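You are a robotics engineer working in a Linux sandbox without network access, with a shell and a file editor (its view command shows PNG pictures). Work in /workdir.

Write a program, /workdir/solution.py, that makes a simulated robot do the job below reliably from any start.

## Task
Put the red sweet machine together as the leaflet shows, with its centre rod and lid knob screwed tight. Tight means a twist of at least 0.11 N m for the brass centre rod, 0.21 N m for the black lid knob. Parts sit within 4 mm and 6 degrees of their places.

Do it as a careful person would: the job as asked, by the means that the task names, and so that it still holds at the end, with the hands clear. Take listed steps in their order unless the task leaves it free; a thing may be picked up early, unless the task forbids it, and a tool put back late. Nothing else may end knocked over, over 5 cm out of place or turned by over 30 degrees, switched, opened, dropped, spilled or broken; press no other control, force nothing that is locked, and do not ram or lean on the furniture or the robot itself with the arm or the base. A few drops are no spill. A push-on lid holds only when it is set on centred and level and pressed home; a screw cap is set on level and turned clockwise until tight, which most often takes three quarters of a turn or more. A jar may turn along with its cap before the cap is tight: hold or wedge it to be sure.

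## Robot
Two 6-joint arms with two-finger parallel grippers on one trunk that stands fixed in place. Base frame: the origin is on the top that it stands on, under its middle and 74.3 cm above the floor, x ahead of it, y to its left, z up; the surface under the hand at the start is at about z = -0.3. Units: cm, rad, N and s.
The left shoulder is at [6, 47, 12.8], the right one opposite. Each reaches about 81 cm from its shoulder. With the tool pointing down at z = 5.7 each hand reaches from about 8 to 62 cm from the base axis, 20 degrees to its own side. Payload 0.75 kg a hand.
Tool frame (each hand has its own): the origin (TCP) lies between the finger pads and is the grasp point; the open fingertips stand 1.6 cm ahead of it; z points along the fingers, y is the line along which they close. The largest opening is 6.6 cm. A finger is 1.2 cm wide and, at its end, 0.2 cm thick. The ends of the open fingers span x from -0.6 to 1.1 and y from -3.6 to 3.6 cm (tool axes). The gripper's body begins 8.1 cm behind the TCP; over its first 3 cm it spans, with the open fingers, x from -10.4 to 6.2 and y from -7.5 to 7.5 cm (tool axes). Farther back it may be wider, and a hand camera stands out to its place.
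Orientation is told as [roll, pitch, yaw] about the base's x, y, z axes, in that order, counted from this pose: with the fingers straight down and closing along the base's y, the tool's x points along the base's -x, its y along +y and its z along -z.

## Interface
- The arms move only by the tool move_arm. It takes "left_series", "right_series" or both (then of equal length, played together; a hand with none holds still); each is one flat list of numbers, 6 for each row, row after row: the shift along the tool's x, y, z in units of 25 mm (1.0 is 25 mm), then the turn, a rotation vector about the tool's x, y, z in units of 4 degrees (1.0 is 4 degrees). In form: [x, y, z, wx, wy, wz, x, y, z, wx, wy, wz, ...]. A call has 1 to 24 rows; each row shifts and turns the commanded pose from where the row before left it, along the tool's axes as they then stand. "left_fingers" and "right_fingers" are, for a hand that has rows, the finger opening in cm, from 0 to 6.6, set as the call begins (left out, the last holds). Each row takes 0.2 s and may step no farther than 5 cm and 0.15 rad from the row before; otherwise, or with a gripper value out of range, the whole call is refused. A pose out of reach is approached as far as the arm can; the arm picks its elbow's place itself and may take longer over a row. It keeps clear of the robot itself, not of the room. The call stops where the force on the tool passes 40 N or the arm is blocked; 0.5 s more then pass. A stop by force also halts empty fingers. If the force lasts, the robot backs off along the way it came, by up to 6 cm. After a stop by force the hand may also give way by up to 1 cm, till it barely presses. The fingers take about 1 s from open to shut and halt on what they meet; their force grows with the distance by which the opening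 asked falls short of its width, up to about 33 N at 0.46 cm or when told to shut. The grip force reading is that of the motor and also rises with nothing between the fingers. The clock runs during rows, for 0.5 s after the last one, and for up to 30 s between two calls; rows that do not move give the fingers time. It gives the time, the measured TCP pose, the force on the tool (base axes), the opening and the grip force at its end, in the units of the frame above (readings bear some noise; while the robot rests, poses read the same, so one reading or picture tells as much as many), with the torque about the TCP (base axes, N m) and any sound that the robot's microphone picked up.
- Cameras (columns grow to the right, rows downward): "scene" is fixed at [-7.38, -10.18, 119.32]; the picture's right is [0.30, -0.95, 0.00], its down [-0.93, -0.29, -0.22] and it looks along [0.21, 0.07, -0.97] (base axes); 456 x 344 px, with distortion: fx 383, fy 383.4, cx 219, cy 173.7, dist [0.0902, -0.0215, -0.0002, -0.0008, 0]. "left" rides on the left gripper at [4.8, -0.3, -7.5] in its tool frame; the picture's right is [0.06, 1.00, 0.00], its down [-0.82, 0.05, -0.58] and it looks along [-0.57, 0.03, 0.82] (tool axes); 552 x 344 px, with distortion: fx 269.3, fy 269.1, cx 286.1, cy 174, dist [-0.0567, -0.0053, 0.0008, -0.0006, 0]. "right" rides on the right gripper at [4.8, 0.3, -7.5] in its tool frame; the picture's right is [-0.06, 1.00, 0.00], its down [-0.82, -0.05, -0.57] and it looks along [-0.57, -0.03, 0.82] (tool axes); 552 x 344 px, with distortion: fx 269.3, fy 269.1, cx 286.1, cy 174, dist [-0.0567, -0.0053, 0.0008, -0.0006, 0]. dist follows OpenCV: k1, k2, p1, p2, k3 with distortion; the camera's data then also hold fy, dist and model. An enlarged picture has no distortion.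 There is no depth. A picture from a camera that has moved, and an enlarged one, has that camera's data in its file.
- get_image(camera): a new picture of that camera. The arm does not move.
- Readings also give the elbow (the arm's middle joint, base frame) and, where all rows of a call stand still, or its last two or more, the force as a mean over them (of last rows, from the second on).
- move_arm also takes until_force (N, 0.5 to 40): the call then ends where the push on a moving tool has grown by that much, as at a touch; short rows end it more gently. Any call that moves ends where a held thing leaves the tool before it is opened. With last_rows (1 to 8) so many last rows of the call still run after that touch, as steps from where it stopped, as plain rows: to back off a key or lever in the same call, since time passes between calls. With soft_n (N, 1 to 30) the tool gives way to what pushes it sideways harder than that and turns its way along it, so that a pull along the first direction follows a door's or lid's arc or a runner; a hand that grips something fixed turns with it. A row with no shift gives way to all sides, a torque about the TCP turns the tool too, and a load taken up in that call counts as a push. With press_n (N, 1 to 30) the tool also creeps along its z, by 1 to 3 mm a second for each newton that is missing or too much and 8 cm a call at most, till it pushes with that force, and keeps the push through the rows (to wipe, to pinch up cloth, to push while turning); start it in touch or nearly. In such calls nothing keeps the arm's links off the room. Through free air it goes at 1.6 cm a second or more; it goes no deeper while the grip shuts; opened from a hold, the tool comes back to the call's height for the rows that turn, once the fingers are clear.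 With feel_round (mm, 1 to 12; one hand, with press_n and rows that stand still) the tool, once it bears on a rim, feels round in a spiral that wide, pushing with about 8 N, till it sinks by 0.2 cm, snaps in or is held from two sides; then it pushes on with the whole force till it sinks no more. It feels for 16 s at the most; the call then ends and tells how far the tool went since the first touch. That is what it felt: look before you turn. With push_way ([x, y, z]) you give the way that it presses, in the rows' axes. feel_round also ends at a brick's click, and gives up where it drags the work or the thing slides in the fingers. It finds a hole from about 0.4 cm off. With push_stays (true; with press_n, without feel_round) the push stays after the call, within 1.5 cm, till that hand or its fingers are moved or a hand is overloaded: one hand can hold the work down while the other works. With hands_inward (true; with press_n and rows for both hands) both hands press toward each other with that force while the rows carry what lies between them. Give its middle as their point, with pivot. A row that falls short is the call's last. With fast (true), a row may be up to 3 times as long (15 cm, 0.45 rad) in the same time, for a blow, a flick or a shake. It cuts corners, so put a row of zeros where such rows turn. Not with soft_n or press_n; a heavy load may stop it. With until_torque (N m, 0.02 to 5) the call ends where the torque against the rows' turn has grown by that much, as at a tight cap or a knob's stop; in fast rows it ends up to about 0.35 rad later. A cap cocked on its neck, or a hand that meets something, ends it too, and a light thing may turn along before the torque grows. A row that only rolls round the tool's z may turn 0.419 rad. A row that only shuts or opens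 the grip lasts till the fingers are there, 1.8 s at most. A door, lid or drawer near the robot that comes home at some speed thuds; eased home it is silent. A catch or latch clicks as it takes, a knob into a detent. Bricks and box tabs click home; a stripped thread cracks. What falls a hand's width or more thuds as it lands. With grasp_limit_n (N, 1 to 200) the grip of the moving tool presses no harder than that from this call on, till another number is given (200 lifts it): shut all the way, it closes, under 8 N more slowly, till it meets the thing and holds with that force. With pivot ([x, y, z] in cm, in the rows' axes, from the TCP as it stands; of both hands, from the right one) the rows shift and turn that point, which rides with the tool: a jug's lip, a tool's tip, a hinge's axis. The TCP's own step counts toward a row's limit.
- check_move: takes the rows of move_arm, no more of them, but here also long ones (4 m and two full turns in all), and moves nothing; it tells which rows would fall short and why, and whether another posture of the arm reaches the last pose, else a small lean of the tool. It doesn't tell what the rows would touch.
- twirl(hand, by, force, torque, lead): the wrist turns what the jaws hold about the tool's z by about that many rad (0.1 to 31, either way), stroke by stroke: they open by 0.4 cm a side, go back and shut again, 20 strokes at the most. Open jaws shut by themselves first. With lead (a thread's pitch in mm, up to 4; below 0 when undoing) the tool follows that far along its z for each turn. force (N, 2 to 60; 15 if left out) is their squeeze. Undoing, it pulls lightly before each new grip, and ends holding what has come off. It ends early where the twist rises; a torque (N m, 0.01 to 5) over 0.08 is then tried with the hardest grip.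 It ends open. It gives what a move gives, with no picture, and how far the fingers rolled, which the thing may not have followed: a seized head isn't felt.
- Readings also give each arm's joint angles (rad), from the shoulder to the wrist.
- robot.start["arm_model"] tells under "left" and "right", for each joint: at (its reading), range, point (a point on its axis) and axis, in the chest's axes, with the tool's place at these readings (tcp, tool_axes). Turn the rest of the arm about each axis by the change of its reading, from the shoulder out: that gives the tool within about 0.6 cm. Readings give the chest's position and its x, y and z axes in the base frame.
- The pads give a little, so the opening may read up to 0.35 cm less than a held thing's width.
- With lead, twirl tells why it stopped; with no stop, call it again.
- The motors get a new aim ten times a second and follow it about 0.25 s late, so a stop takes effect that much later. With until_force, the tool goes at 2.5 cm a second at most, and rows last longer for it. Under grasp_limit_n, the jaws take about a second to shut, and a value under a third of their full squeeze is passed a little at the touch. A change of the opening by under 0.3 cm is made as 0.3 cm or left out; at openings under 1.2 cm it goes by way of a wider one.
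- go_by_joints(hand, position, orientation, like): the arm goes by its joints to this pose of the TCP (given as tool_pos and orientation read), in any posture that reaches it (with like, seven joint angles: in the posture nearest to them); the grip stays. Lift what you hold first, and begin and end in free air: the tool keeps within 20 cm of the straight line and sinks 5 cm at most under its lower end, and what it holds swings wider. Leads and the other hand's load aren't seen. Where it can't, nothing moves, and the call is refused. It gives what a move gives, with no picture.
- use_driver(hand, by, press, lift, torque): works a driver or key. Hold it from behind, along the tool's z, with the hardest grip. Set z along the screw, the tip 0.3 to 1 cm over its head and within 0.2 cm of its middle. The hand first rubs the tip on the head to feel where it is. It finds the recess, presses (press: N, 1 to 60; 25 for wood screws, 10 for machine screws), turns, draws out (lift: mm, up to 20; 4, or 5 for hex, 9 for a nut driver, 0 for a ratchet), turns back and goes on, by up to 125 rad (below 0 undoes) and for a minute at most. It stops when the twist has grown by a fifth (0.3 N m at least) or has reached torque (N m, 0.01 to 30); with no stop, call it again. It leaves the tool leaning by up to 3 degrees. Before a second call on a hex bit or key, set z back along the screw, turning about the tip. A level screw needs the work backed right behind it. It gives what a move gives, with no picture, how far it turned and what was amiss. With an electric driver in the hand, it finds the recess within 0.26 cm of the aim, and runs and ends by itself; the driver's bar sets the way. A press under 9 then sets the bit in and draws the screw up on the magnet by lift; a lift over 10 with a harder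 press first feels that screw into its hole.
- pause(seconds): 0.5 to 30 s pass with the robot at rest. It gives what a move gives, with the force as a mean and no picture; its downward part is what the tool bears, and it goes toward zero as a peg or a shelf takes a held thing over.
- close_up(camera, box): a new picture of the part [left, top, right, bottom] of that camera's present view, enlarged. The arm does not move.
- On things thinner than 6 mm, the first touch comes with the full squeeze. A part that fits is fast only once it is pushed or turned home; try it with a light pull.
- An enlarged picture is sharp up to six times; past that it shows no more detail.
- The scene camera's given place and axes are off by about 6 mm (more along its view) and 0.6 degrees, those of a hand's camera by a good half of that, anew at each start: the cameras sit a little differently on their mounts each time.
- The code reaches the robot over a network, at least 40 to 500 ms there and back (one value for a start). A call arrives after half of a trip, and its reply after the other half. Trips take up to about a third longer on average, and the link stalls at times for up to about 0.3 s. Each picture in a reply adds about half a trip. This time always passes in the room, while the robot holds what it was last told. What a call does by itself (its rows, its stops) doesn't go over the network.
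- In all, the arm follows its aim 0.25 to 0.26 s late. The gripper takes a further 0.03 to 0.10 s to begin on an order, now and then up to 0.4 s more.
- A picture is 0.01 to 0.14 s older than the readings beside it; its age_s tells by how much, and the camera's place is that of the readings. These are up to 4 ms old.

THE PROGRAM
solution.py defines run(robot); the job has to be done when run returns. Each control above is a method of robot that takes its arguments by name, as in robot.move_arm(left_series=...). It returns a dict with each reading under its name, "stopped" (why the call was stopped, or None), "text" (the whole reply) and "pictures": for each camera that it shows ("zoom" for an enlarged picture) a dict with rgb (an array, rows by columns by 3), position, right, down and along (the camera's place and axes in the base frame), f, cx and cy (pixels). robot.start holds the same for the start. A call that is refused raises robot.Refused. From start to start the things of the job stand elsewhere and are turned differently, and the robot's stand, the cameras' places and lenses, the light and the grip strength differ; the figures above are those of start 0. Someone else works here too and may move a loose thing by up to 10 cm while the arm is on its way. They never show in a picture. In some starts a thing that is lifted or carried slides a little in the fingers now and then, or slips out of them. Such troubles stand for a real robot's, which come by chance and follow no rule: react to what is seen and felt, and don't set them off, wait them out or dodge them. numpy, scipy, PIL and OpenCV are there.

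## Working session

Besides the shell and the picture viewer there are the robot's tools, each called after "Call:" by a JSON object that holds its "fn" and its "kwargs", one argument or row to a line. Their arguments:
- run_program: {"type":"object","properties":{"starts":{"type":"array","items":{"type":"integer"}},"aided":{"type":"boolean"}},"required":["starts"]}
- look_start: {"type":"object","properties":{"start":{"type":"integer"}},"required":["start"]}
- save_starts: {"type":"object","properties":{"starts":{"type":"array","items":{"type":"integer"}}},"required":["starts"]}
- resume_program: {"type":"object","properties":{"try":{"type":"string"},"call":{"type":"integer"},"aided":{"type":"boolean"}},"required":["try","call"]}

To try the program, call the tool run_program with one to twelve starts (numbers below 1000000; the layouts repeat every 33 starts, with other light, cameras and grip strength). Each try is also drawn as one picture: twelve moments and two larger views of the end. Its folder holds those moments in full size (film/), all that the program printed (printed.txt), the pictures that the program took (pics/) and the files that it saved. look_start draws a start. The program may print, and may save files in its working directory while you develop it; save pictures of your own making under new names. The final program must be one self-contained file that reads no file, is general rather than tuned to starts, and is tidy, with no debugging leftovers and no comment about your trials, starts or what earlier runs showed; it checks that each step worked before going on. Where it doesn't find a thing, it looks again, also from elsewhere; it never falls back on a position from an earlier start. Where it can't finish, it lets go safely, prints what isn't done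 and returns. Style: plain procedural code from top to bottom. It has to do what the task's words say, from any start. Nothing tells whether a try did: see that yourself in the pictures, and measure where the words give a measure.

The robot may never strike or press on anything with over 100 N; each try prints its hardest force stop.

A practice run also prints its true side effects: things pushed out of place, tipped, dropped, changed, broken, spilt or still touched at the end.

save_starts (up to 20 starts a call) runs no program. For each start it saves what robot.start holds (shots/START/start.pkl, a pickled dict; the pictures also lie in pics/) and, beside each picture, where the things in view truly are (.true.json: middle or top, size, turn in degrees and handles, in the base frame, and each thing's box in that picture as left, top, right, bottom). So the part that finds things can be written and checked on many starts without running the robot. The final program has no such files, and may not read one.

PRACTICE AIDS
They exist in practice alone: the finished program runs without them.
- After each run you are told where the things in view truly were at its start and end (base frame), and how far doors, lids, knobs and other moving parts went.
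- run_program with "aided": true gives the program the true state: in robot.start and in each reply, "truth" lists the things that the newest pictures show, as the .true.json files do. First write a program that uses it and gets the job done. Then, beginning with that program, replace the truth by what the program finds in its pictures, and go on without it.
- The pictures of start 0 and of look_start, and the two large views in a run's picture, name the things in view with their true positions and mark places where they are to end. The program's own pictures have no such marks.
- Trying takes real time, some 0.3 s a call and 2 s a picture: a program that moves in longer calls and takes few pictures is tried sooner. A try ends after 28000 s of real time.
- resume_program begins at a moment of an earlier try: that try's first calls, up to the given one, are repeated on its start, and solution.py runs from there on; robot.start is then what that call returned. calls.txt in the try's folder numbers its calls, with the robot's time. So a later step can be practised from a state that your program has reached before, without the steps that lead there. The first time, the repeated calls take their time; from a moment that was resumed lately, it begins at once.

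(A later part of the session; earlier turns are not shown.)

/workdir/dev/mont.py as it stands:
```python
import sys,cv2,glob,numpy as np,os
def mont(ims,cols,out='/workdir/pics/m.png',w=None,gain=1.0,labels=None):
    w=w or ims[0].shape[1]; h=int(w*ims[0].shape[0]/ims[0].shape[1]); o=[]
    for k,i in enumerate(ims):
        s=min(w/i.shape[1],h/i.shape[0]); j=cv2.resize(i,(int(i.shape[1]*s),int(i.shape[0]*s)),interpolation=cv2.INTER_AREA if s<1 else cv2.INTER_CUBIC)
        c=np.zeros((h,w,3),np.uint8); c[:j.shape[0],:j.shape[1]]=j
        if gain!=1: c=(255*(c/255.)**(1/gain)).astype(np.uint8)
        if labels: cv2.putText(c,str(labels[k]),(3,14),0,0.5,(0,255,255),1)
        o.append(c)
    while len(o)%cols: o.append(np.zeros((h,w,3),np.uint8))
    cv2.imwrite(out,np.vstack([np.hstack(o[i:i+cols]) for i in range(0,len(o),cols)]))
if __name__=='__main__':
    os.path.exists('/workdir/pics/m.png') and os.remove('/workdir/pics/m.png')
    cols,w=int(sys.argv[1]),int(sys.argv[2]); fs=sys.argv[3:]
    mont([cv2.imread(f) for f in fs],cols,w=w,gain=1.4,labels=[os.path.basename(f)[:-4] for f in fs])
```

```bash
cd /workdir/dev; cat s4_vision.py
```

```text
# ---------------------------------------------------------------- pictures, and fitting shapes to their edges

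def camera_pose(picture):
    axes = np.array([picture["right"], picture["down"], picture["along"]]).T
    return frame(picture["position"], Rotation.from_matrix(axes).as_matrix())


def lens_of(picture):
    return dict(focal=np.array([picture["f"], picture.get("fy", picture["f"])]), centre=np.array([picture["cx"], picture["cy"]]),
                dist=np.array(picture.get("dist", np.zeros(5)), float), size=np.array(picture["rgb"].shape[1::-1]))


def sight(camera, q=None):
    """A camera's lens, its pose and the arms that may block it, now or with its arm in posture q."""
    balls = [arm_balls(hand, q, OPEN) if hand == camera and q is not None else arm_balls(hand) for hand in HANDS]
    centres, radii = np.vstack([b[0] for b in balls]), np.concatenate([b[1] for b in balls])
    pose = SCENE["pose"] if camera == "scene" else tool(camera, q) @ ARM[camera]["eye"]
    beyond = np.linalg.norm(centres - pose[:3, 3], axis=1) > radii + 1.5
    lens = SCENE["lens"] if camera == "scene" else ARM[camera]["lens"]
    return dict(lens, camera=camera, pose=pose, blocks=(apply(inv(pose), centres[beyond]), radii[beyond] + 0.2))


def make_view(camera, picture):
    tone = cv2.GaussianBlur(16 * np.sqrt(picture["rgb"].astype(np.float32) + 4), (0, 0), 0.8)
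    return dict(sight(camera), **lens_of(picture), tone=tone)


def project(view, points):
    local = apply(inv(view["pose"]), points)
    flat = local[..., :2] / np.maximum(local[..., 2:], 1e-3)
    if view["dist"].any():
        k1, k2, p1, p2, _ = view["dist"]
        square = np.minimum((flat ** 2).sum(-1, keepdims=True), 2.5)
        flat = flat * (1 + k1 * square + k2 * square ** 2 + 2 * np.clip(flat, -2, 2) @ [[p2], [p1]]) + square * (p2, p1)
    return flat * view["focal"] + view["centre"]


def photograph(robot, camera, points=None, margin=1.0):
    """A picture, enlarged on these points if any are given."""
    if points is None:
        return make_view(camera, take_readings(robot.get_image(camera=camera))["pictures"][camera])
    whole = sight(camera)
    pixels = project(whole, points)
    inside = in_picture(whole, pixels)
    if not inside.any():
        return photograph(robot, camera)
    rim = margin * whole["focal"] / np.linalg.norm(points[inside] - whole["pose"][:3, 3], axis=1).mean()
    low, high = pixels[inside].min(0) - rim, pixels[inside].max(0) + rim
    half = np.maximum((high - low) / 2, whole["size"] / 12)
    corners = np.clip([(low + high) / 2 - half, (low + high) / 2 + half], 0, whole["size"])
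    reply = robot.close_up(camera=camera, box=[int(value) for value in corners.ravel()])
    return make_view(camera, take_readings(reply)["pictures"]["zoom"])


def in_picture(view, pixels):
    return ((pixels > 3) & (pixels < view["size"] - 4)).all(-1)


def stroke(a, b, pitch=0.5, radius=0.0):
    """Edge samples along a line: rows of point, direction and the signed radius of a rod whose contour is meant."""
    a, b = np.array(a, float), np.array(b, float)
    count = int(np.linalg.norm(b - a) / pitch) + 2
    points = a + (b - a) * (np.arange(count)[:, None] + 0.75) / (count + 0.5)
    return np.hstack([points, np.tile(np.r_[unit(b - a), radius], (count, 1))])


def contours(a, b, radius):
    return np.vstack([stroke(a, b, 0.4, side * radius) for side in (-1, 1)])


def outline(corners, z, pitch=0.5):
    return np.vstack([stroke((*corners[i - 1], z), (*corners[i], z), pitch) for i in range(len(corners))])


def rectangle(half_x, half_y, z, x=0.0, y=0.0, pitch=0.5):
    return outline([(x + i * half_x, y + j * half_y) for i, j in CORNERS], z, pitch)


def uprights(corners, bottom, top, pitch=0.5):
    return np.vstack([stroke((x, y, bottom), (x, y, top), pitch) for x, y in corners])


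def cage(half_x, half_y, bottom, top, pitch=0.5):
    return np.vstack([rectangle(half_x, half_y, bottom, pitch=pitch), rectangle(half_x, half_y, top, pitch=pitch),
                      uprights(np.multiply(CORNERS, (half_x, half_y)), bottom, top, pitch)])


def ring(radius, z, x=0.0, y=0.0):
    a = circle(int(16 + 10 * radius))
    return np.c_[x + radius * np.cos(a), y + radius * np.sin(a), z + 0 * a, -np.sin(a), np.cos(a), 0 * a, 0 * a]


def moved_edges(T, edges):
    return np.hstack([apply(T, edges[:, :3]), edges[:, 3:6] @ T[:3, :3].T, edges[:, 6:]])


def all_round(edges, count):
    return np.vstack([moved_edges(turn(z=angle), edges) for angle in circle(count)])


POST_PROFILE = [apply(turn(z=angle), (x, y, 0))[:2] for angle in circle(4)
                for x, y in ((0.8, -0.25), (0.4, -0.25), (0.4, 0.25), (0.8, 0.25), (0.8, 0.8))]
YELLOW_BAR_TOPS = (0.8, PANE_HEIGHT - 0.2)
EDGES = {
    "body": [rectangle(6.7, 6.7, DECK, pitch=0.8), rectangle(3.9, 3.9, DECK, pitch=0.7), ring(0.3, SPINDLE_TOP),
             all_round(rectangle(0.83, 0.83, DECK, SOCKET, SOCKET), 4), uprights(np.multiply(CORNERS, 6.7), 2, DECK, 1)],
    "front": [rectangle(7.8, 9.5, z, y=-1.7, pitch=1) for z in (0, 1.2)]
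             + [rectangle(3, 2, 3, y=-8.8), uprights([(-3.6, -7.9), (3.6, -7.9)], 5, 9.45)],
    "coin plate": [cage(2.95, 0.29, 0, 5.5, 0.4)],
    "wheel": [ring(3.75, 1), ring(3.75, 0), ring(1.19, 2.4), ring(0.55, 2.4), all_round(ring(1, 1, 2.5), 3)],
    "stirrer": [ring(1.19, 1.4), ring(0.55, 1.4), ring(1.19, 0), all_round(contours((1.2, 0, 0.25), (3.3, 0, 0.25), 0.26), 4)],
    "rod": [ring(1.08, 0), ring(1.08, 1.5), ring(0.98, 5.5), ring(0.98, 8.3), ring(0.3, 12)],
    "post": [outline(POST_PROFILE, POST_LENGTH), outline(POST_PROFILE, 0), uprights(np.multiply(CORNERS, 0.8), 0, POST_LENGTH),
             all_round(uprights([(0.8, -0.25), (0.8, 0.25)], 0, POST_LENGTH, 1), 4)],
    "pane": [cage(4.75, 0.15, 0, PANE_HEIGHT)] + [cage(4.15, 0.16, top - 0.6, top) for top in YELLOW_BAR_TOPS],
    "lid": [cage(6.6, 6.6, 0, 1.2, 0.7), ring(1.8, 2.8), ring(0.68, 2.8)],
    "knob": [ring(1.56, 1.75), ring(1.56, 0.05)],
    "post rack": [cage(6, 10, 0, 2, 1)],
    "pane rack": [cage(6.2, 10, 0, 2.6, 1)],
    "leaflet": [moved_edges(shift(0, -2.2, 13.4) @ turn(x=np.pi / 3), rectangle(21, 15.1, 0, pitch=1.5))],
}
EDGES = {kind: np.vstack(edges + [contours((x, y, z - half), (x, y, z + half), radius)
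                                  for x, y, z, radius, _, half, is_round in SHAPE[kind] if is_round])
         for kind, edges in EDGES.items()}


def hidden_by(kind, T, points, eye, grow):
    """Which points a shape, grown by that much, hides from the eye."""
    solids, back = SHAPE[kind], inv(T)
    origin = apply(back, eye) - solids[:, :3]
    ray = ((points - eye) @ back[:3, :3].T)[:, None] + 1e-9
    half = solids[:, 3:6] + grow
    first, second = (-half - origin) / ray, (half - origin) / ray
    enter, leave = np.minimum(first, second).max(2), np.maximum(first, second).min(2)
    a, b = (ray[..., :2] ** 2).sum(2), (ray[..., :2] * origin[:, :2]).sum(2)
    spread = np.sqrt(np.maximum(b * b - a * ((origin[:, :2] ** 2).sum(1) - half[:, 0] ** 2), 0))
    enter = np.where(solids[:, 6], np.maximum(enter, (-b - spread) / a), enter)
    leave = np.where(solids[:, 6], np.minimum(leave, (-b + spread) / a), leave)
    return (np.maximum(enter, 0) < np.minimum(leave, 1)).any(1)


def in_sight(view, points, ignore=()):
    """Which points lie in the picture with no arm or opaque thing in front of them."""
    seen = in_picture(view, project(view, points))
    local = apply(inv(view["pose"]), points[seen])
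    centres, radii = view["blocks"]
    along = unit(local) @ centres.T
    near = (centres ** 2).sum(1) - along ** 2 < radii ** 2
    seen[seen] = ~(near & (along > 0) & (along < np.linalg.norm(local, axis=1)[:, None] + 0.2)).any(1)
    eye = view["pose"][:3, 3]
    rays = unit(points[seen] - eye)
    for name, thing in THING.items() if len(rays) else ():
        kind = thing["kind"]
        if name not in ignore and kind not in ("pane", "clutter") and thing["pose"] is not None:
            T, (middle, radius) = pose_of(name), BOUNDS[kind]
            way = apply(T, middle) - eye
            if way @ way - max((rays @ way).max(), 0) ** 2 < radius ** 2:
                seen[seen] = ~hidden_by(kind, T, points[seen], eye, 0.05)
    return seen


def facing_edges(kind, T, eye):
    """The edges and contours of a shape at pose T that the shape itself doesn't hide from the eye."""
    edges = moved_edges(T, EDGES[kind])
    points, ways, radii = edges[:, :3], edges[:, 3:6], edges[:, 6:]
    side = np.cross(ways, eye - points)
    distance = np.linalg.norm(side, axis=1, keepdims=True)
    across = distance[:, 0] > np.maximum(0.14 * np.linalg.norm(eye - points, axis=1), np.abs(radii[:, 0]))
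    sine = np.clip(radii / (distance + 1e-9), -1, 1)
    points += radii * (np.sqrt(1 - sine ** 2) * unit(side) + sine * np.cross(unit(side), ways))
    seen_through = (kind == "pane") & np.isin(EDGES[kind][:, 2], YELLOW_BAR_TOPS)  # a bar's outline is its far upper edge
    return edges[across & (hidden_by(kind, T, points, eye, -0.01) == seen_through)]


def visible_edges(view, name, T):
    """Points, pixels and picture normals of the edges of a thing at pose T that this view shows."""
    edges = facing_edges(kind_of(name), T, view["pose"][:3, 3])
    edges = edges[in_sight(view, edges[:, :3], (name,))]
    pixels = project(view, edges[:, :3])
    along = unit(project(view, edges[:, :3] + 0.01 * edges[:, 3:6]) - pixels)
    return edges[:, :3], pixels, along[:, ::-1] * (-1, 1)


def pixels_per_cm(view, point):
    return view["focal"][0] / np.maximum(apply(inv(view["pose"]), point)[..., 2], 3)


def nearest_edges(view, pixels, normals, span):
    """Along each normal: the offset of the likeliest edge within span pixels, and whether there is one."""
    offsets = np.arange(-span - 1, span + 1.01, 0.5)
    grid = (pixels[:, None] + normals[:, None] * offsets[:, None]).astype(np.float32)
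    profile = cv2.remap(view["tone"], grid[..., 0], grid[..., 1], cv2.INTER_LINEAR, borderMode=cv2.BORDER_REPLICATE)
    slope = np.linalg.norm(profile[:, 2:] - profile[:, :-2], axis=2)
    before, here, after, offsets = slope[:, :-2], slope[:, 1:-1], slope[:, 2:], offsets[2:-2]
    merit = np.minimum(here, 10 + 0.1 * here) * np.exp(-0.85 * (offsets / span) ** 2)
    merit *= (here >= before) & (here > after) & (here > 3)
    best = (np.arange(len(pixels)), merit.argmax(1))
    fine = (after - before)[best] / np.maximum((2 * here - before - after)[best], 1e-6)
    return offsets[best[1]] + 0.25 * np.clip(fine, -1, 1), merit[best] > 0


def refine(name, T, views, spread, about=None, span=0.4):
    """Fit a thing's pose to the edges in the views.

    spread: how far it may plausibly shift and turn, in the frame about (by default level, at its middle).
    Returns the pose, the share and the number of its visible edge samples that fit, and the fit's information matrix.
    """
    centre = apply(T, middle_of(kind_of(name)))
    about = frame(centre) if about is None else about
    prior = np.diag(1 / np.maximum(spread, 1e-5) ** 2)
    change, start = np.zeros(6), inv(about) @ T
    for width in span * np.array([1, 0.7, 0.45, 0.3, 0.2, 0.15]):
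        rows, misses, scales, total = [np.zeros((0, 6))], [[]], [[]], 0
        for view in views:
            points, pixels, normals = visible_edges(view, name, T)
            if len(points):
                search = max(width * pixels_per_cm(view, centre), 2.5)
                offsets, found = nearest_edges(view, pixels, normals, search)
                local = apply(inv(view["pose"]), points)
                pull = np.c_[normals, -(normals * local[:, :2]).sum(1) / local[:, 2]] * view["focal"][0] / local[:, 2:]
                pull = pull @ (inv(about) @ view["pose"])[:3, :3].T
                rows.append(np.c_[pull, np.cross(apply(inv(about), points) - change[:3], pull)][found])
                misses.append(offsets[found])
                scales.append(np.full(found.sum(), max(search / 4, 0.02 * pixels_per_cm(view, centre))))
                total += len(points)
        rows, misses, scales = np.vstack(rows), np.concatenate(misses), np.concatenate(scales)
        step = np.zeros(6)
        for blur in (2, 1.5, 1, 1, 1):
            weights = 0.3 / ((blur * scales) ** 2 + (misses - rows @ step) ** 2)
            information = rows.T @ (rows * weights[:, None])
            step = np.linalg.solve(information + prior, rows.T @ (weights * misses) - prior @ change)
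        change += step
        T = about @ twist(change) @ start
    count = int((np.abs(misses - rows @ step) < 1.6 * scales).sum())
    return dict(pose=T, share=count / max(total, 1), count=count, information=information)


def refine_around(name, T, views, spread, about=None):
    """Refine from T and from a little aside of it, since a fit may cling to a neighbouring edge."""
    starts = [T] + [shift(0.22 * np.cos(angle), 0.22 * np.sin(angle)) @ T for angle in circle(5)]
    fits = [refine(name, start, views, spread, about, 0.25) for start in starts]
    return max(fits, key=lambda fit: fit["share"] + 0.05 * (fit is fits[0]))


def edge_maps(view, radius):
    """For eight directions: how clearly, in per cent, an edge passes within radius pixels, less the clutter around."""
    radius = min((1, 2, 3, 4, 6, 8, 12), key=lambda step: abs(step - radius))
    if ("maps", radius) not in view:
        tone = view["tone"] if radius < 3 else cv2.GaussianBlur(view["tone"], (0, 0), 1.0)
        dx, dy = cv2.Sobel(tone, -1, 1, 0, scale=1 / 8), cv2.Sobel(tone, -1, 0, 1, scale=1 / 8)
        slopes = [np.linalg.norm(dx * float(np.cos(a)) + dy * float(np.sin(a)), axis=2) for a in circle(16)[:8]]
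        disc = cv2.getStructuringElement(cv2.MORPH_ELLIPSE, (2 * radius - 1,) * 2)
        maps = []
        for i in range(8):
            clear = np.maximum(slopes[i] - slopes[i - 4] - 0.7, 0)
            near = cv2.GaussianBlur(cv2.dilate(clear / (clear + 3), disc), (0, 0), 0.5 * radius)
            maps.append(near - 0.7 * cv2.blur(near, (8 * radius + 5,) * 2))
        view["maps", radius] = np.round(100 * np.array(maps)).astype(np.int8)
    return view["maps", radius]


def match(name, poses, shifts, views, pitch):
    """Of these poses, each tried with all shifts: the one whose edges the views show best, and its score."""
    best = (-1, poses[0])
    squares = (shifts ** 2).sum(1)
    for T in poses:
        score, count = np.zeros(len(shifts)), 0.2 * len(views) * len(EDGES[kind_of(name)])
        for view in views:
            points, _, normals = visible_edges(view, name, T)
            if len(points):
                maps = edge_maps(view, 0.5 * pitch * pixels_per_cm(view, points.mean(0)))
                ways = np.round(np.arctan2(normals[:, 1], normals[:, 0]) * 8 / np.pi).astype(int) % 8
                pixels = np.clip(project(view, points + shifts[:, None]) + 0.5, 0, view["size"] - 1).astype(int)
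                score += (maps[ways, pixels[..., 1], pixels[..., 0]] * in_picture(view, pixels)).sum(1)
                count += len(points)
        score *= (1 - 0.2 * squares / (squares.max() + 0.1)) / (100 * count)
        if score.max() > best[0]:
            best = (score.max(), frame(shifts[score.argmax()]) @ T)
    return best


def fit_resting(name, poses, views):
    """Fit a thing that rests within a centimetre of one of these poses."""
    lean = 0.04 if kind_of(name) in ("post", "pane", "coin plate") else 0.004
    T = match(name, poses, lattice(1.05, 1.05, 0, 0.15), views, 0.25)[1]
    return refine(name, T, views, (0.5, 0.5, 0.1, lean, lean, 0.1), span=0.3)


def fit_one_view(name, T, view):
    """Let a fitted pose take up the small errors of one view."""
    return refine_around(name, T, [view], (0.15, 0.15, 0.05, 0.004, 0.004, 0.01))


def viewpoints(hand, target, distances, count=1500):
    """Postures in which the hand's camera has the target in the part of its picture that the fingers leave free."""
    eye, found = ARM[hand]["eye"], []
    for _ in range(count):
        yaw, tilt, roll, right, down = DICE.uniform((-np.pi, -1.3, -0.4, -0.5, -0.38), (np.pi, 0.4, 0.4, 0.5, -0.1))
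        T = turn(z=yaw) @ turn(y=tilt) @ turn(x=roll) @ DOWN
        way = (T @ eye)[:3, :3] @ unit(np.array([right, down, 1])) * DICE.uniform(*distances)
        q = reach(hand, frame(target - way - (T @ eye)[:3, 3]) @ T, 0.05)
        if q is not None and q[2] > 0.6 and q[4] > 0.4 and abs(q[3]) < 1.7 and wrist_radius(q) > 11:
            found.append((q, -way))
    return found


def from_new_side(views, points, steepness):
    """A preference for near viewpoints of that steepness that see the points from another side than these views do."""
    sides = [unit(view["pose"][:3, 3] - points.mean(0)) for view in views]
    return lambda way: (2 * abs(unit(way)[2] - steepness) + np.linalg.norm(way) / 30
                        + sum(2.5 * max(0, unit(way) @ side - 0.4) for side in sides))


def go_and_see(robot, hand, points, distances, preference, ignore=()):
    """Bring the hand's camera to where it sees the points. preference rates the vector from them to the camera."""
    def blocked(q):
        if clearance(hand, q, OPEN) < 3:
            return np.inf
        return 4 * (1 - in_sight(sight(hand, q), points[::len(points) // 60 + 1], ignore).mean())

    options = [(preference(way) + 0.08 * np.abs(q - ARM[hand]["q"]).max(), q)
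               for q, way in viewpoints(hand, points.mean(0), distances)]
    for _ in range(5):
        best = cheapest(options, blocked)
        stops = best and route(hand, best[1])
        if stops or not best:
            break
        options = [option for option in options if np.abs(option[1] - best[1])[:3].max() > 0.3]
    if not stops:
        raise Trouble(f"the {hand} camera finds no place to look from")
    travel(robot, hand, best[1], stops)
    if ARM[hand]["width"] < OPEN - 0.4:
        set_fingers(robot, hand, OPEN, 1)
```

```bash
cd /workdir/dev; cat dbg.py off.py lg.py st.py
```

```text
# ======== dev only
import pickle,base64,time,traceback,builtins,os
np.set_printoptions(suppress=True,linewidth=200)
DBG=dict(calls=0,n=0,truth=[],save=True,seen={},t0=time.time(),fits=[])
LOG=open('log.txt','w')
class Spy:
    def __init__(s,r): s.r=r; s.start=r.start; s.Refused=r.Refused; s.note(r.start)
    def note(s,rep):
        if rep.get('truth') and rep.get('pictures'):
            DBG['truth']=rep['truth']
            for t in rep['truth']:
                DBG['seen'][t['name'],tuple(np.round(np.array(t['centre'])/2)) if ('corner' in t['name'] or 'window' in t['name']) else 0]=t
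                if 'body' in t['name']: DBG['B']=true_poses([t],0)['body'][0]
    def __getattr__(s,k):
        def f(**a):
            DBG['calls']+=1; rep=getattr(s.r,k)(**a); DBG['last']=rep; s.note(rep)
            if rep.get('stopped'): say('STOP',rep['stopped'])
            for l in rep['text'].splitlines():
                if 'sound' in l.lower() or 'heard' in l.lower(): say('SOUND',l)
            return rep
        return f
def say(*a): builtins.print('[%d]'%DBG['calls'],*[np.round(x,2) if isinstance(x,(np.ndarray,float,tuple)) else x for x in a],flush=True,file=LOG)
def print(*a): say('PRINT',*a); builtins.print('[%d]'%DBG['calls'],*a)
def six(T): return '(%.2f %.2f %.2f|%.1f %.1f %.1f)'%(*T[:3,3],*np.degrees(rotvec(T)))
def checkpoint(label):
    pickle.dump((ARM,THING,SCENE,SIGHTINGS,DBG['calls']),open('state_%d.pkl'%DBG['calls'],'wb')); say('CHECKPOINT',label,'t=%d real=%d'%(DBG['last'].get('time',0),time.time()-DBG['t0']))
def restore():
    a,t,s,si,c=pickle.loads(base64.b64decode(STATE)); ARM.update(a); THING.update(t); SCENE.update(s); SIGHTINGS[:]=si; DBG['calls']=c
def overlay(view,items,label,k=2):
    im=cv2.resize(np.clip(view['tone']*1.05,0,255).astype(np.uint8)[...,::-1],None,fx=k,fy=k,interpolation=cv2.INTER_CUBIC).copy()
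    for name,T,col in items:
        for p in visible_edges(view,name,T)[1]: cv2.circle(im,tuple(int(v) for v in ((p+.5)*k-.5)*8),10,col,-1,cv2.LINE_AA,3)
    DBG['n']+=1; cv2.imwrite('o%04d_%03d_%s.jpg'%(DBG['calls'],DBG['n'],label.replace(' ','')),im)
def slim(views): return [dict({k:v for k,v in w.items() if isinstance(k,str) and k!='tone'}) for w in views]
def dump(label,name,views):
    pickle.dump((name,slim(views),ARM,dict(THING,**({name:dict(THING[name],poses=DBG.get('poses'))} if label=='rest' else {})),SCENE,list(DBG['seen'].values()) if label=='survey' else DBG['truth'],DBG.get('B')),open('d%04d_%s.pkl'%(DBG['calls'],label),'wb'))
def true_now(name):
    """true pose of the thing of this kind nearest to the belief, in my world via the body"""
    Ts=[pose_of('body')@inv(DBG['B'])@T for T in true_poses(DBG['truth'],0).get(kind_of(name),[])] if 'B' in DBG else []
    return min(Ts,key=lambda T:apart(T,pose_of(name))[0],default=None)
def versus(name):
    if 'B' not in DBG: return ''
    k=kind_of(name); key=[s for s,v in KINDS.items() if v==k][0]
    mine=apply(inv(pose_of('body'))@pose_of(name),(0,-1.31,2.75) if k=='coin plate' else middle_of(k))
    c=[(apply(inv(DBG['B']),t['centre']),t) for t in DBG['truth'] if key in t['name']]
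    if not c: return 'no truth'
    p,t=min(c,key=lambda c:np.linalg.norm(c[0]-mine))
    return 'TRUE %s yaw %d tilt %s  err %s'%(p.round(2),(t['yaw']-np.degrees(yaw_of(DBG['B']))+180)%360-180,t['tilt'],(mine-p).round(2))
def wrap(fn):
    old=globals()[fn.__name__[1:]]; globals()[fn.__name__[1:]]=lambda *a,**k: fn(old,*a,**k)
@wrap
def _make_view(old,camera,picture): return dict(old(camera,picture),local=1,rgb=cv2.imencode('.jpg',picture['rgb'],[1,97,cv2.IMWRITE_JPEG_SAMPLING_FACTOR,cv2.IMWRITE_JPEG_SAMPLING_FACTOR_444])[1])
@wrap
def _refine(old,name,T,views,spread,about=None,span=0.4):
    f=old(name,T,views,spread,about,span); DBG['fit']=(name,T,f,views); DBG['fits'].append('%s:%.2f/%d'%(name[:2],f['share'],f['count'])); return f
def fits(): s=' '.join(DBG['fits'][-9:]); DBG['fits']=[]; return s
def show(name,before,views,label):
    for v in views: overlay(v,[(name,before,(0,0,255)),(name,pose_of(name),(0,255,0))],label+name)
@wrap
def _fit_held(old,name,views): dump('held',name,views); return old(name,views)
@wrap
def _fit_resting(old,name,poses,views): DBG['poses']=poses; dump('rest',name,views); return old(name,poses,views)
@wrap
def _survey(old,robot,area,count): v=old(robot,area,count); say('SURVEY',area[0],count); dump('survey',None,v); return v
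def off_truth(kind,T):
    if 'B' not in DBG: return -1
    Ts=[pose_of('body')@inv(DBG['B'])@X for X in true_poses(DBG['seen'].values(),0).get(kind,[])]
    return min([np.linalg.norm((apply(X,middle_of(kind))-apply(T,middle_of(kind)))[:2]) for X in Ts],default=-1)
@wrap
def _guesses(old,name,views,area):
    for s,T in old(name,views,area): say('guess',name,'%.2f@%.1f'%(s,off_truth(kind_of(name),T))); yield s,T
@wrap
def _confirm(old,robot,name,T):
    fits(); ok=old(robot,name,T); F=DBG['fit'][2]['pose']; say('  confirm',name,ok,fits(),'off %.2f'%off_truth(kind_of(name),F))
    for v in DBG['fit'][3]: overlay(v,[(name,T,(0,0,255)),(name,F,(0,255,0))],'conf'+name)
    return ok
@wrap
def _solve_calibration(old):
    r=old(); say('  calib',SIGHTINGS[-1][0],fits()[-24:],r.round(1)[-5:]); return r
@wrap
def _calibrate(old,robot,hand,*a):
    r=old(robot,hand,*a); say('CALIB',hand,r,six(pose_of('body')),six(DBG['B']) if 'B' in DBG else ''); return r
@wrap
def _find_front(old,views): r=old(views); say('FRONT',six(pose_of('body')),six(DBG['B']) if 'B' in DBG else '')
def measured(label,name,call):
    T=pose_of(name); fits(); M=frame(middle_of(kind_of(name)))
    try: return call()
    finally:
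        say(label,name,fits(),six(inv(T@M)@pose_of(name)@M),versus(name))
        if DBG['fit'][0]==name: show(name,T,DBG['fit'][3],label)
@wrap
def _look_again(old,robot,hand,name,earlier): return measured('look',name,lambda:old(robot,hand,name,earlier))
@wrap
def _measure_hold(old,robot,hand): return measured('hold',ARM[hand]['held'],lambda:old(robot,hand))
@wrap
def _inspect(old,robot,hand,name,goal):
    try: return measured('inspect',name,lambda:old(robot,hand,name,goal))
    finally: say('  off goal',six(inv(pose_of('body')@goal)@DBG['fit'][2]['pose'])); dump('insp',name,DBG['fit'][3])
@wrap
def _pick(old,robot,hand,name,grasp): say('PICK',name,hand,'tilt',grasp['tilt'],apply(grasp['pose'],(0,0,1))); return old(robot,hand,name,grasp)
@wrap
def _grips(old,hand,grasp): say('  width',ARM[hand]['width']); return old(hand,grasp)
@wrap
def _settle(old,robot,hand,T,*a):
    m=np.abs(apply(T,(0,0,1))-apply(tool(hand),(0,0,1))).max()
    try: old(robot,hand,T,*a)
    finally:
        if not DBG.get('screwing') or m>0.5: say('  settled',six(inv(T)@tool(hand)),'from %.2f'%m)
@wrap
def _anchor(old,robot,hand):
    T=tool(hand); old(robot,hand); d=apart(T,tool(hand))[0]
    if d>0.25: say('  ANCHOR moved',d,ARM[hand]['q'])
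@wrap
def _nudge(old,robot,hand,step,**k):
    r=old(robot,hand,step,**k)
    if 'aim' in DBG: o=apply(inv(DBG['aim']),pose_of(ARM[hand]['held'])[:3,3]); DBG['low'].append('(%d %d %.2f|%.0f)'%(o[0]*100,o[1]*100,o[2],r[hand+'_wrist_force'][2]))
    return r
@wrap
def _lower(old,robot,hand,aim,*a,**k):
    DBG.update(aim=aim,low=[])
    try: return old(robot,hand,aim,*a,**k)
    finally: del DBG['aim']; say('  low',''.join(DBG['low']))
@wrap
def _move_body(old,T):
    if DBG.get('ready'): say('BODY MOVED',six(inv(pose_of('body'))@T))
    old(T)
@wrap
def _follow(old,robot,hand,path,press=0,**o):
    q=ARM[hand]['q']; r=old(robot,hand,path,press,**o)
    if press:
        e=apply(inv(tool(hand,path[-1])),apply(tool(hand),(0,0,1)))-(0,0,1); DBG.setdefault('st',[]).append('%d(%d %d %d)'%(100*r[hand+'_wrist_torque'][2],*(100*e)))
    elif DBG.get('st'): say('  stroke %.1f'%THING[DBG['screwing']]['turned'],' '.join(DBG.pop('st')))
    return r
MOT=open('motion.txt','w')
@wrap
def _play(old,robot,hand,commands,**o):
    a=ARM[hand]; q0=a['q']; r=old(robot,hand,commands,**o)
    builtins.print(DBG['calls'],HANDS.index(hand),int('aim' in DBG),int(bool(a['held'])),*np.round(np.r_[a['command'],a['q'],q0,a['way'],r[hand+'_wrist_force'],r[hand+'_wrist_torque']],4),file=MOT,flush=True); return r
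@wrap
def _plan_strokes(old,name): p=old(name); DBG['screwing']=name; say('SCREW',name,p[0],p[1]['tilt'],len(p[2])); return p
@wrap
def _persist(old,robot,*a): DBG.update(ready=len(a)>1,screwing=None); old(robot,*a); checkpoint(a[1] if len(a)>1 else 'bearings')
@wrap
def _run(old,robot):
    try: old(Spy(robot))
    except Exception: builtins.print('\n'.join(l for l in traceback.format_exc().splitlines() if '^^' not in l and 'lambda' not in l)[-500:])
"""offline helpers: exec this, then load(dumpfile) -> name, views, truth, B"""
import glob,pickle,sys,time,json,os
for f in sorted(glob.glob('s[0-9]_*.py'))+['truth.py']: exec(compile(open(f).read(),f,'exec'))
from mont import mont
np.set_printoptions(suppress=True,linewidth=200,precision=2)
def revive(v):
    rgb=cv2.imdecode(v['rgb'],1)
    if 'local' not in v: v=dict(v,blocks=(apply(inv(v['pose']),v['blocks'][0]),v['blocks'][1]))
    return dict(v,rgb=rgb,tone=cv2.GaussianBlur(16*np.sqrt(rgb.astype(np.float32)+4),(0,0),0.8))
def load(f):
    name,views,a,t,s,truth,B=pickle.load(open(f,'rb'))
    for d,n in ((ARM,a),(THING,t),(SCENE,s)): d.clear(); d.update(n)
    return name,[revive(v) for v in views],truth,B
def drawn(view,items,k=2):
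    im=cv2.resize(np.clip(view['tone']*1.05,0,255).astype(np.uint8)[...,::-1],None,fx=k,fy=k,interpolation=cv2.INTER_CUBIC).copy()
    for name,T,col in items:
        for p in visible_edges(view,name,T)[1]: cv2.circle(im,tuple(int(v) for v in ((p+.5)*k-.5)*8),10,col,-1,cv2.LINE_AA,3)
    return im
def err(name,T,truth,B):
    k=kind_of(name); key=[s for s,v in KINDS.items() if v==k][0]
    mine=apply(inv(pose_of('body'))@T,(0,-1.31,2.75) if k=='coin plate' else middle_of(k))
    c=[mine-apply(inv(B),t['centre']) for t in truth if key in t['name']]
    return min(c,key=np.linalg.norm,default=np.full(3,np.nan))
def dumps(pattern,kinds=None):
    for f in sorted(glob.glob('../runs/'+pattern+'.pkl')):
        n=pickle.load(open(f,'rb'))[0]
        if kinds is None or n.rstrip(' 1234') in kinds: yield (f[8:-4].replace('_start','/'),)+load(f)
"""lg.py run start from to [width]"""
import sys,re
w=int(sys.argv[5]) if len(sys.argv)>5 else 200
for l in open('../runs/%s_start%s/log.txt'%tuple(sys.argv[1:3])):
    n=int(l[1:l.index(']')]); l=l.rstrip()
    if int(sys.argv[3])<=n<=int(sys.argv[4]): print(l if len(l)<=w else l[:w//3]+' .. '+l[-2*w//3:])
"""st.py run : insertion attempts per part"""
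import sys,glob,re
for f in sorted(glob.glob('../runs/%s_start*/log.txt'%sys.argv[1])):
    o=''
    for l in open(f):
        p=l.split()
        if p[1]=='hold': o+=' '+p[2][:4]+':'
        if p[1]=='low': o+=(re.findall(r' (-?[\d.]+)\|',l) or ['?'])[-1][:-1]+','
        if p[1]=='BODY': o+=' MOVED'
        if p[1] in('STOP','SOUND'): o+=' '+l.strip()[:70]
    print(f.split('start')[1][:-8],o)
```

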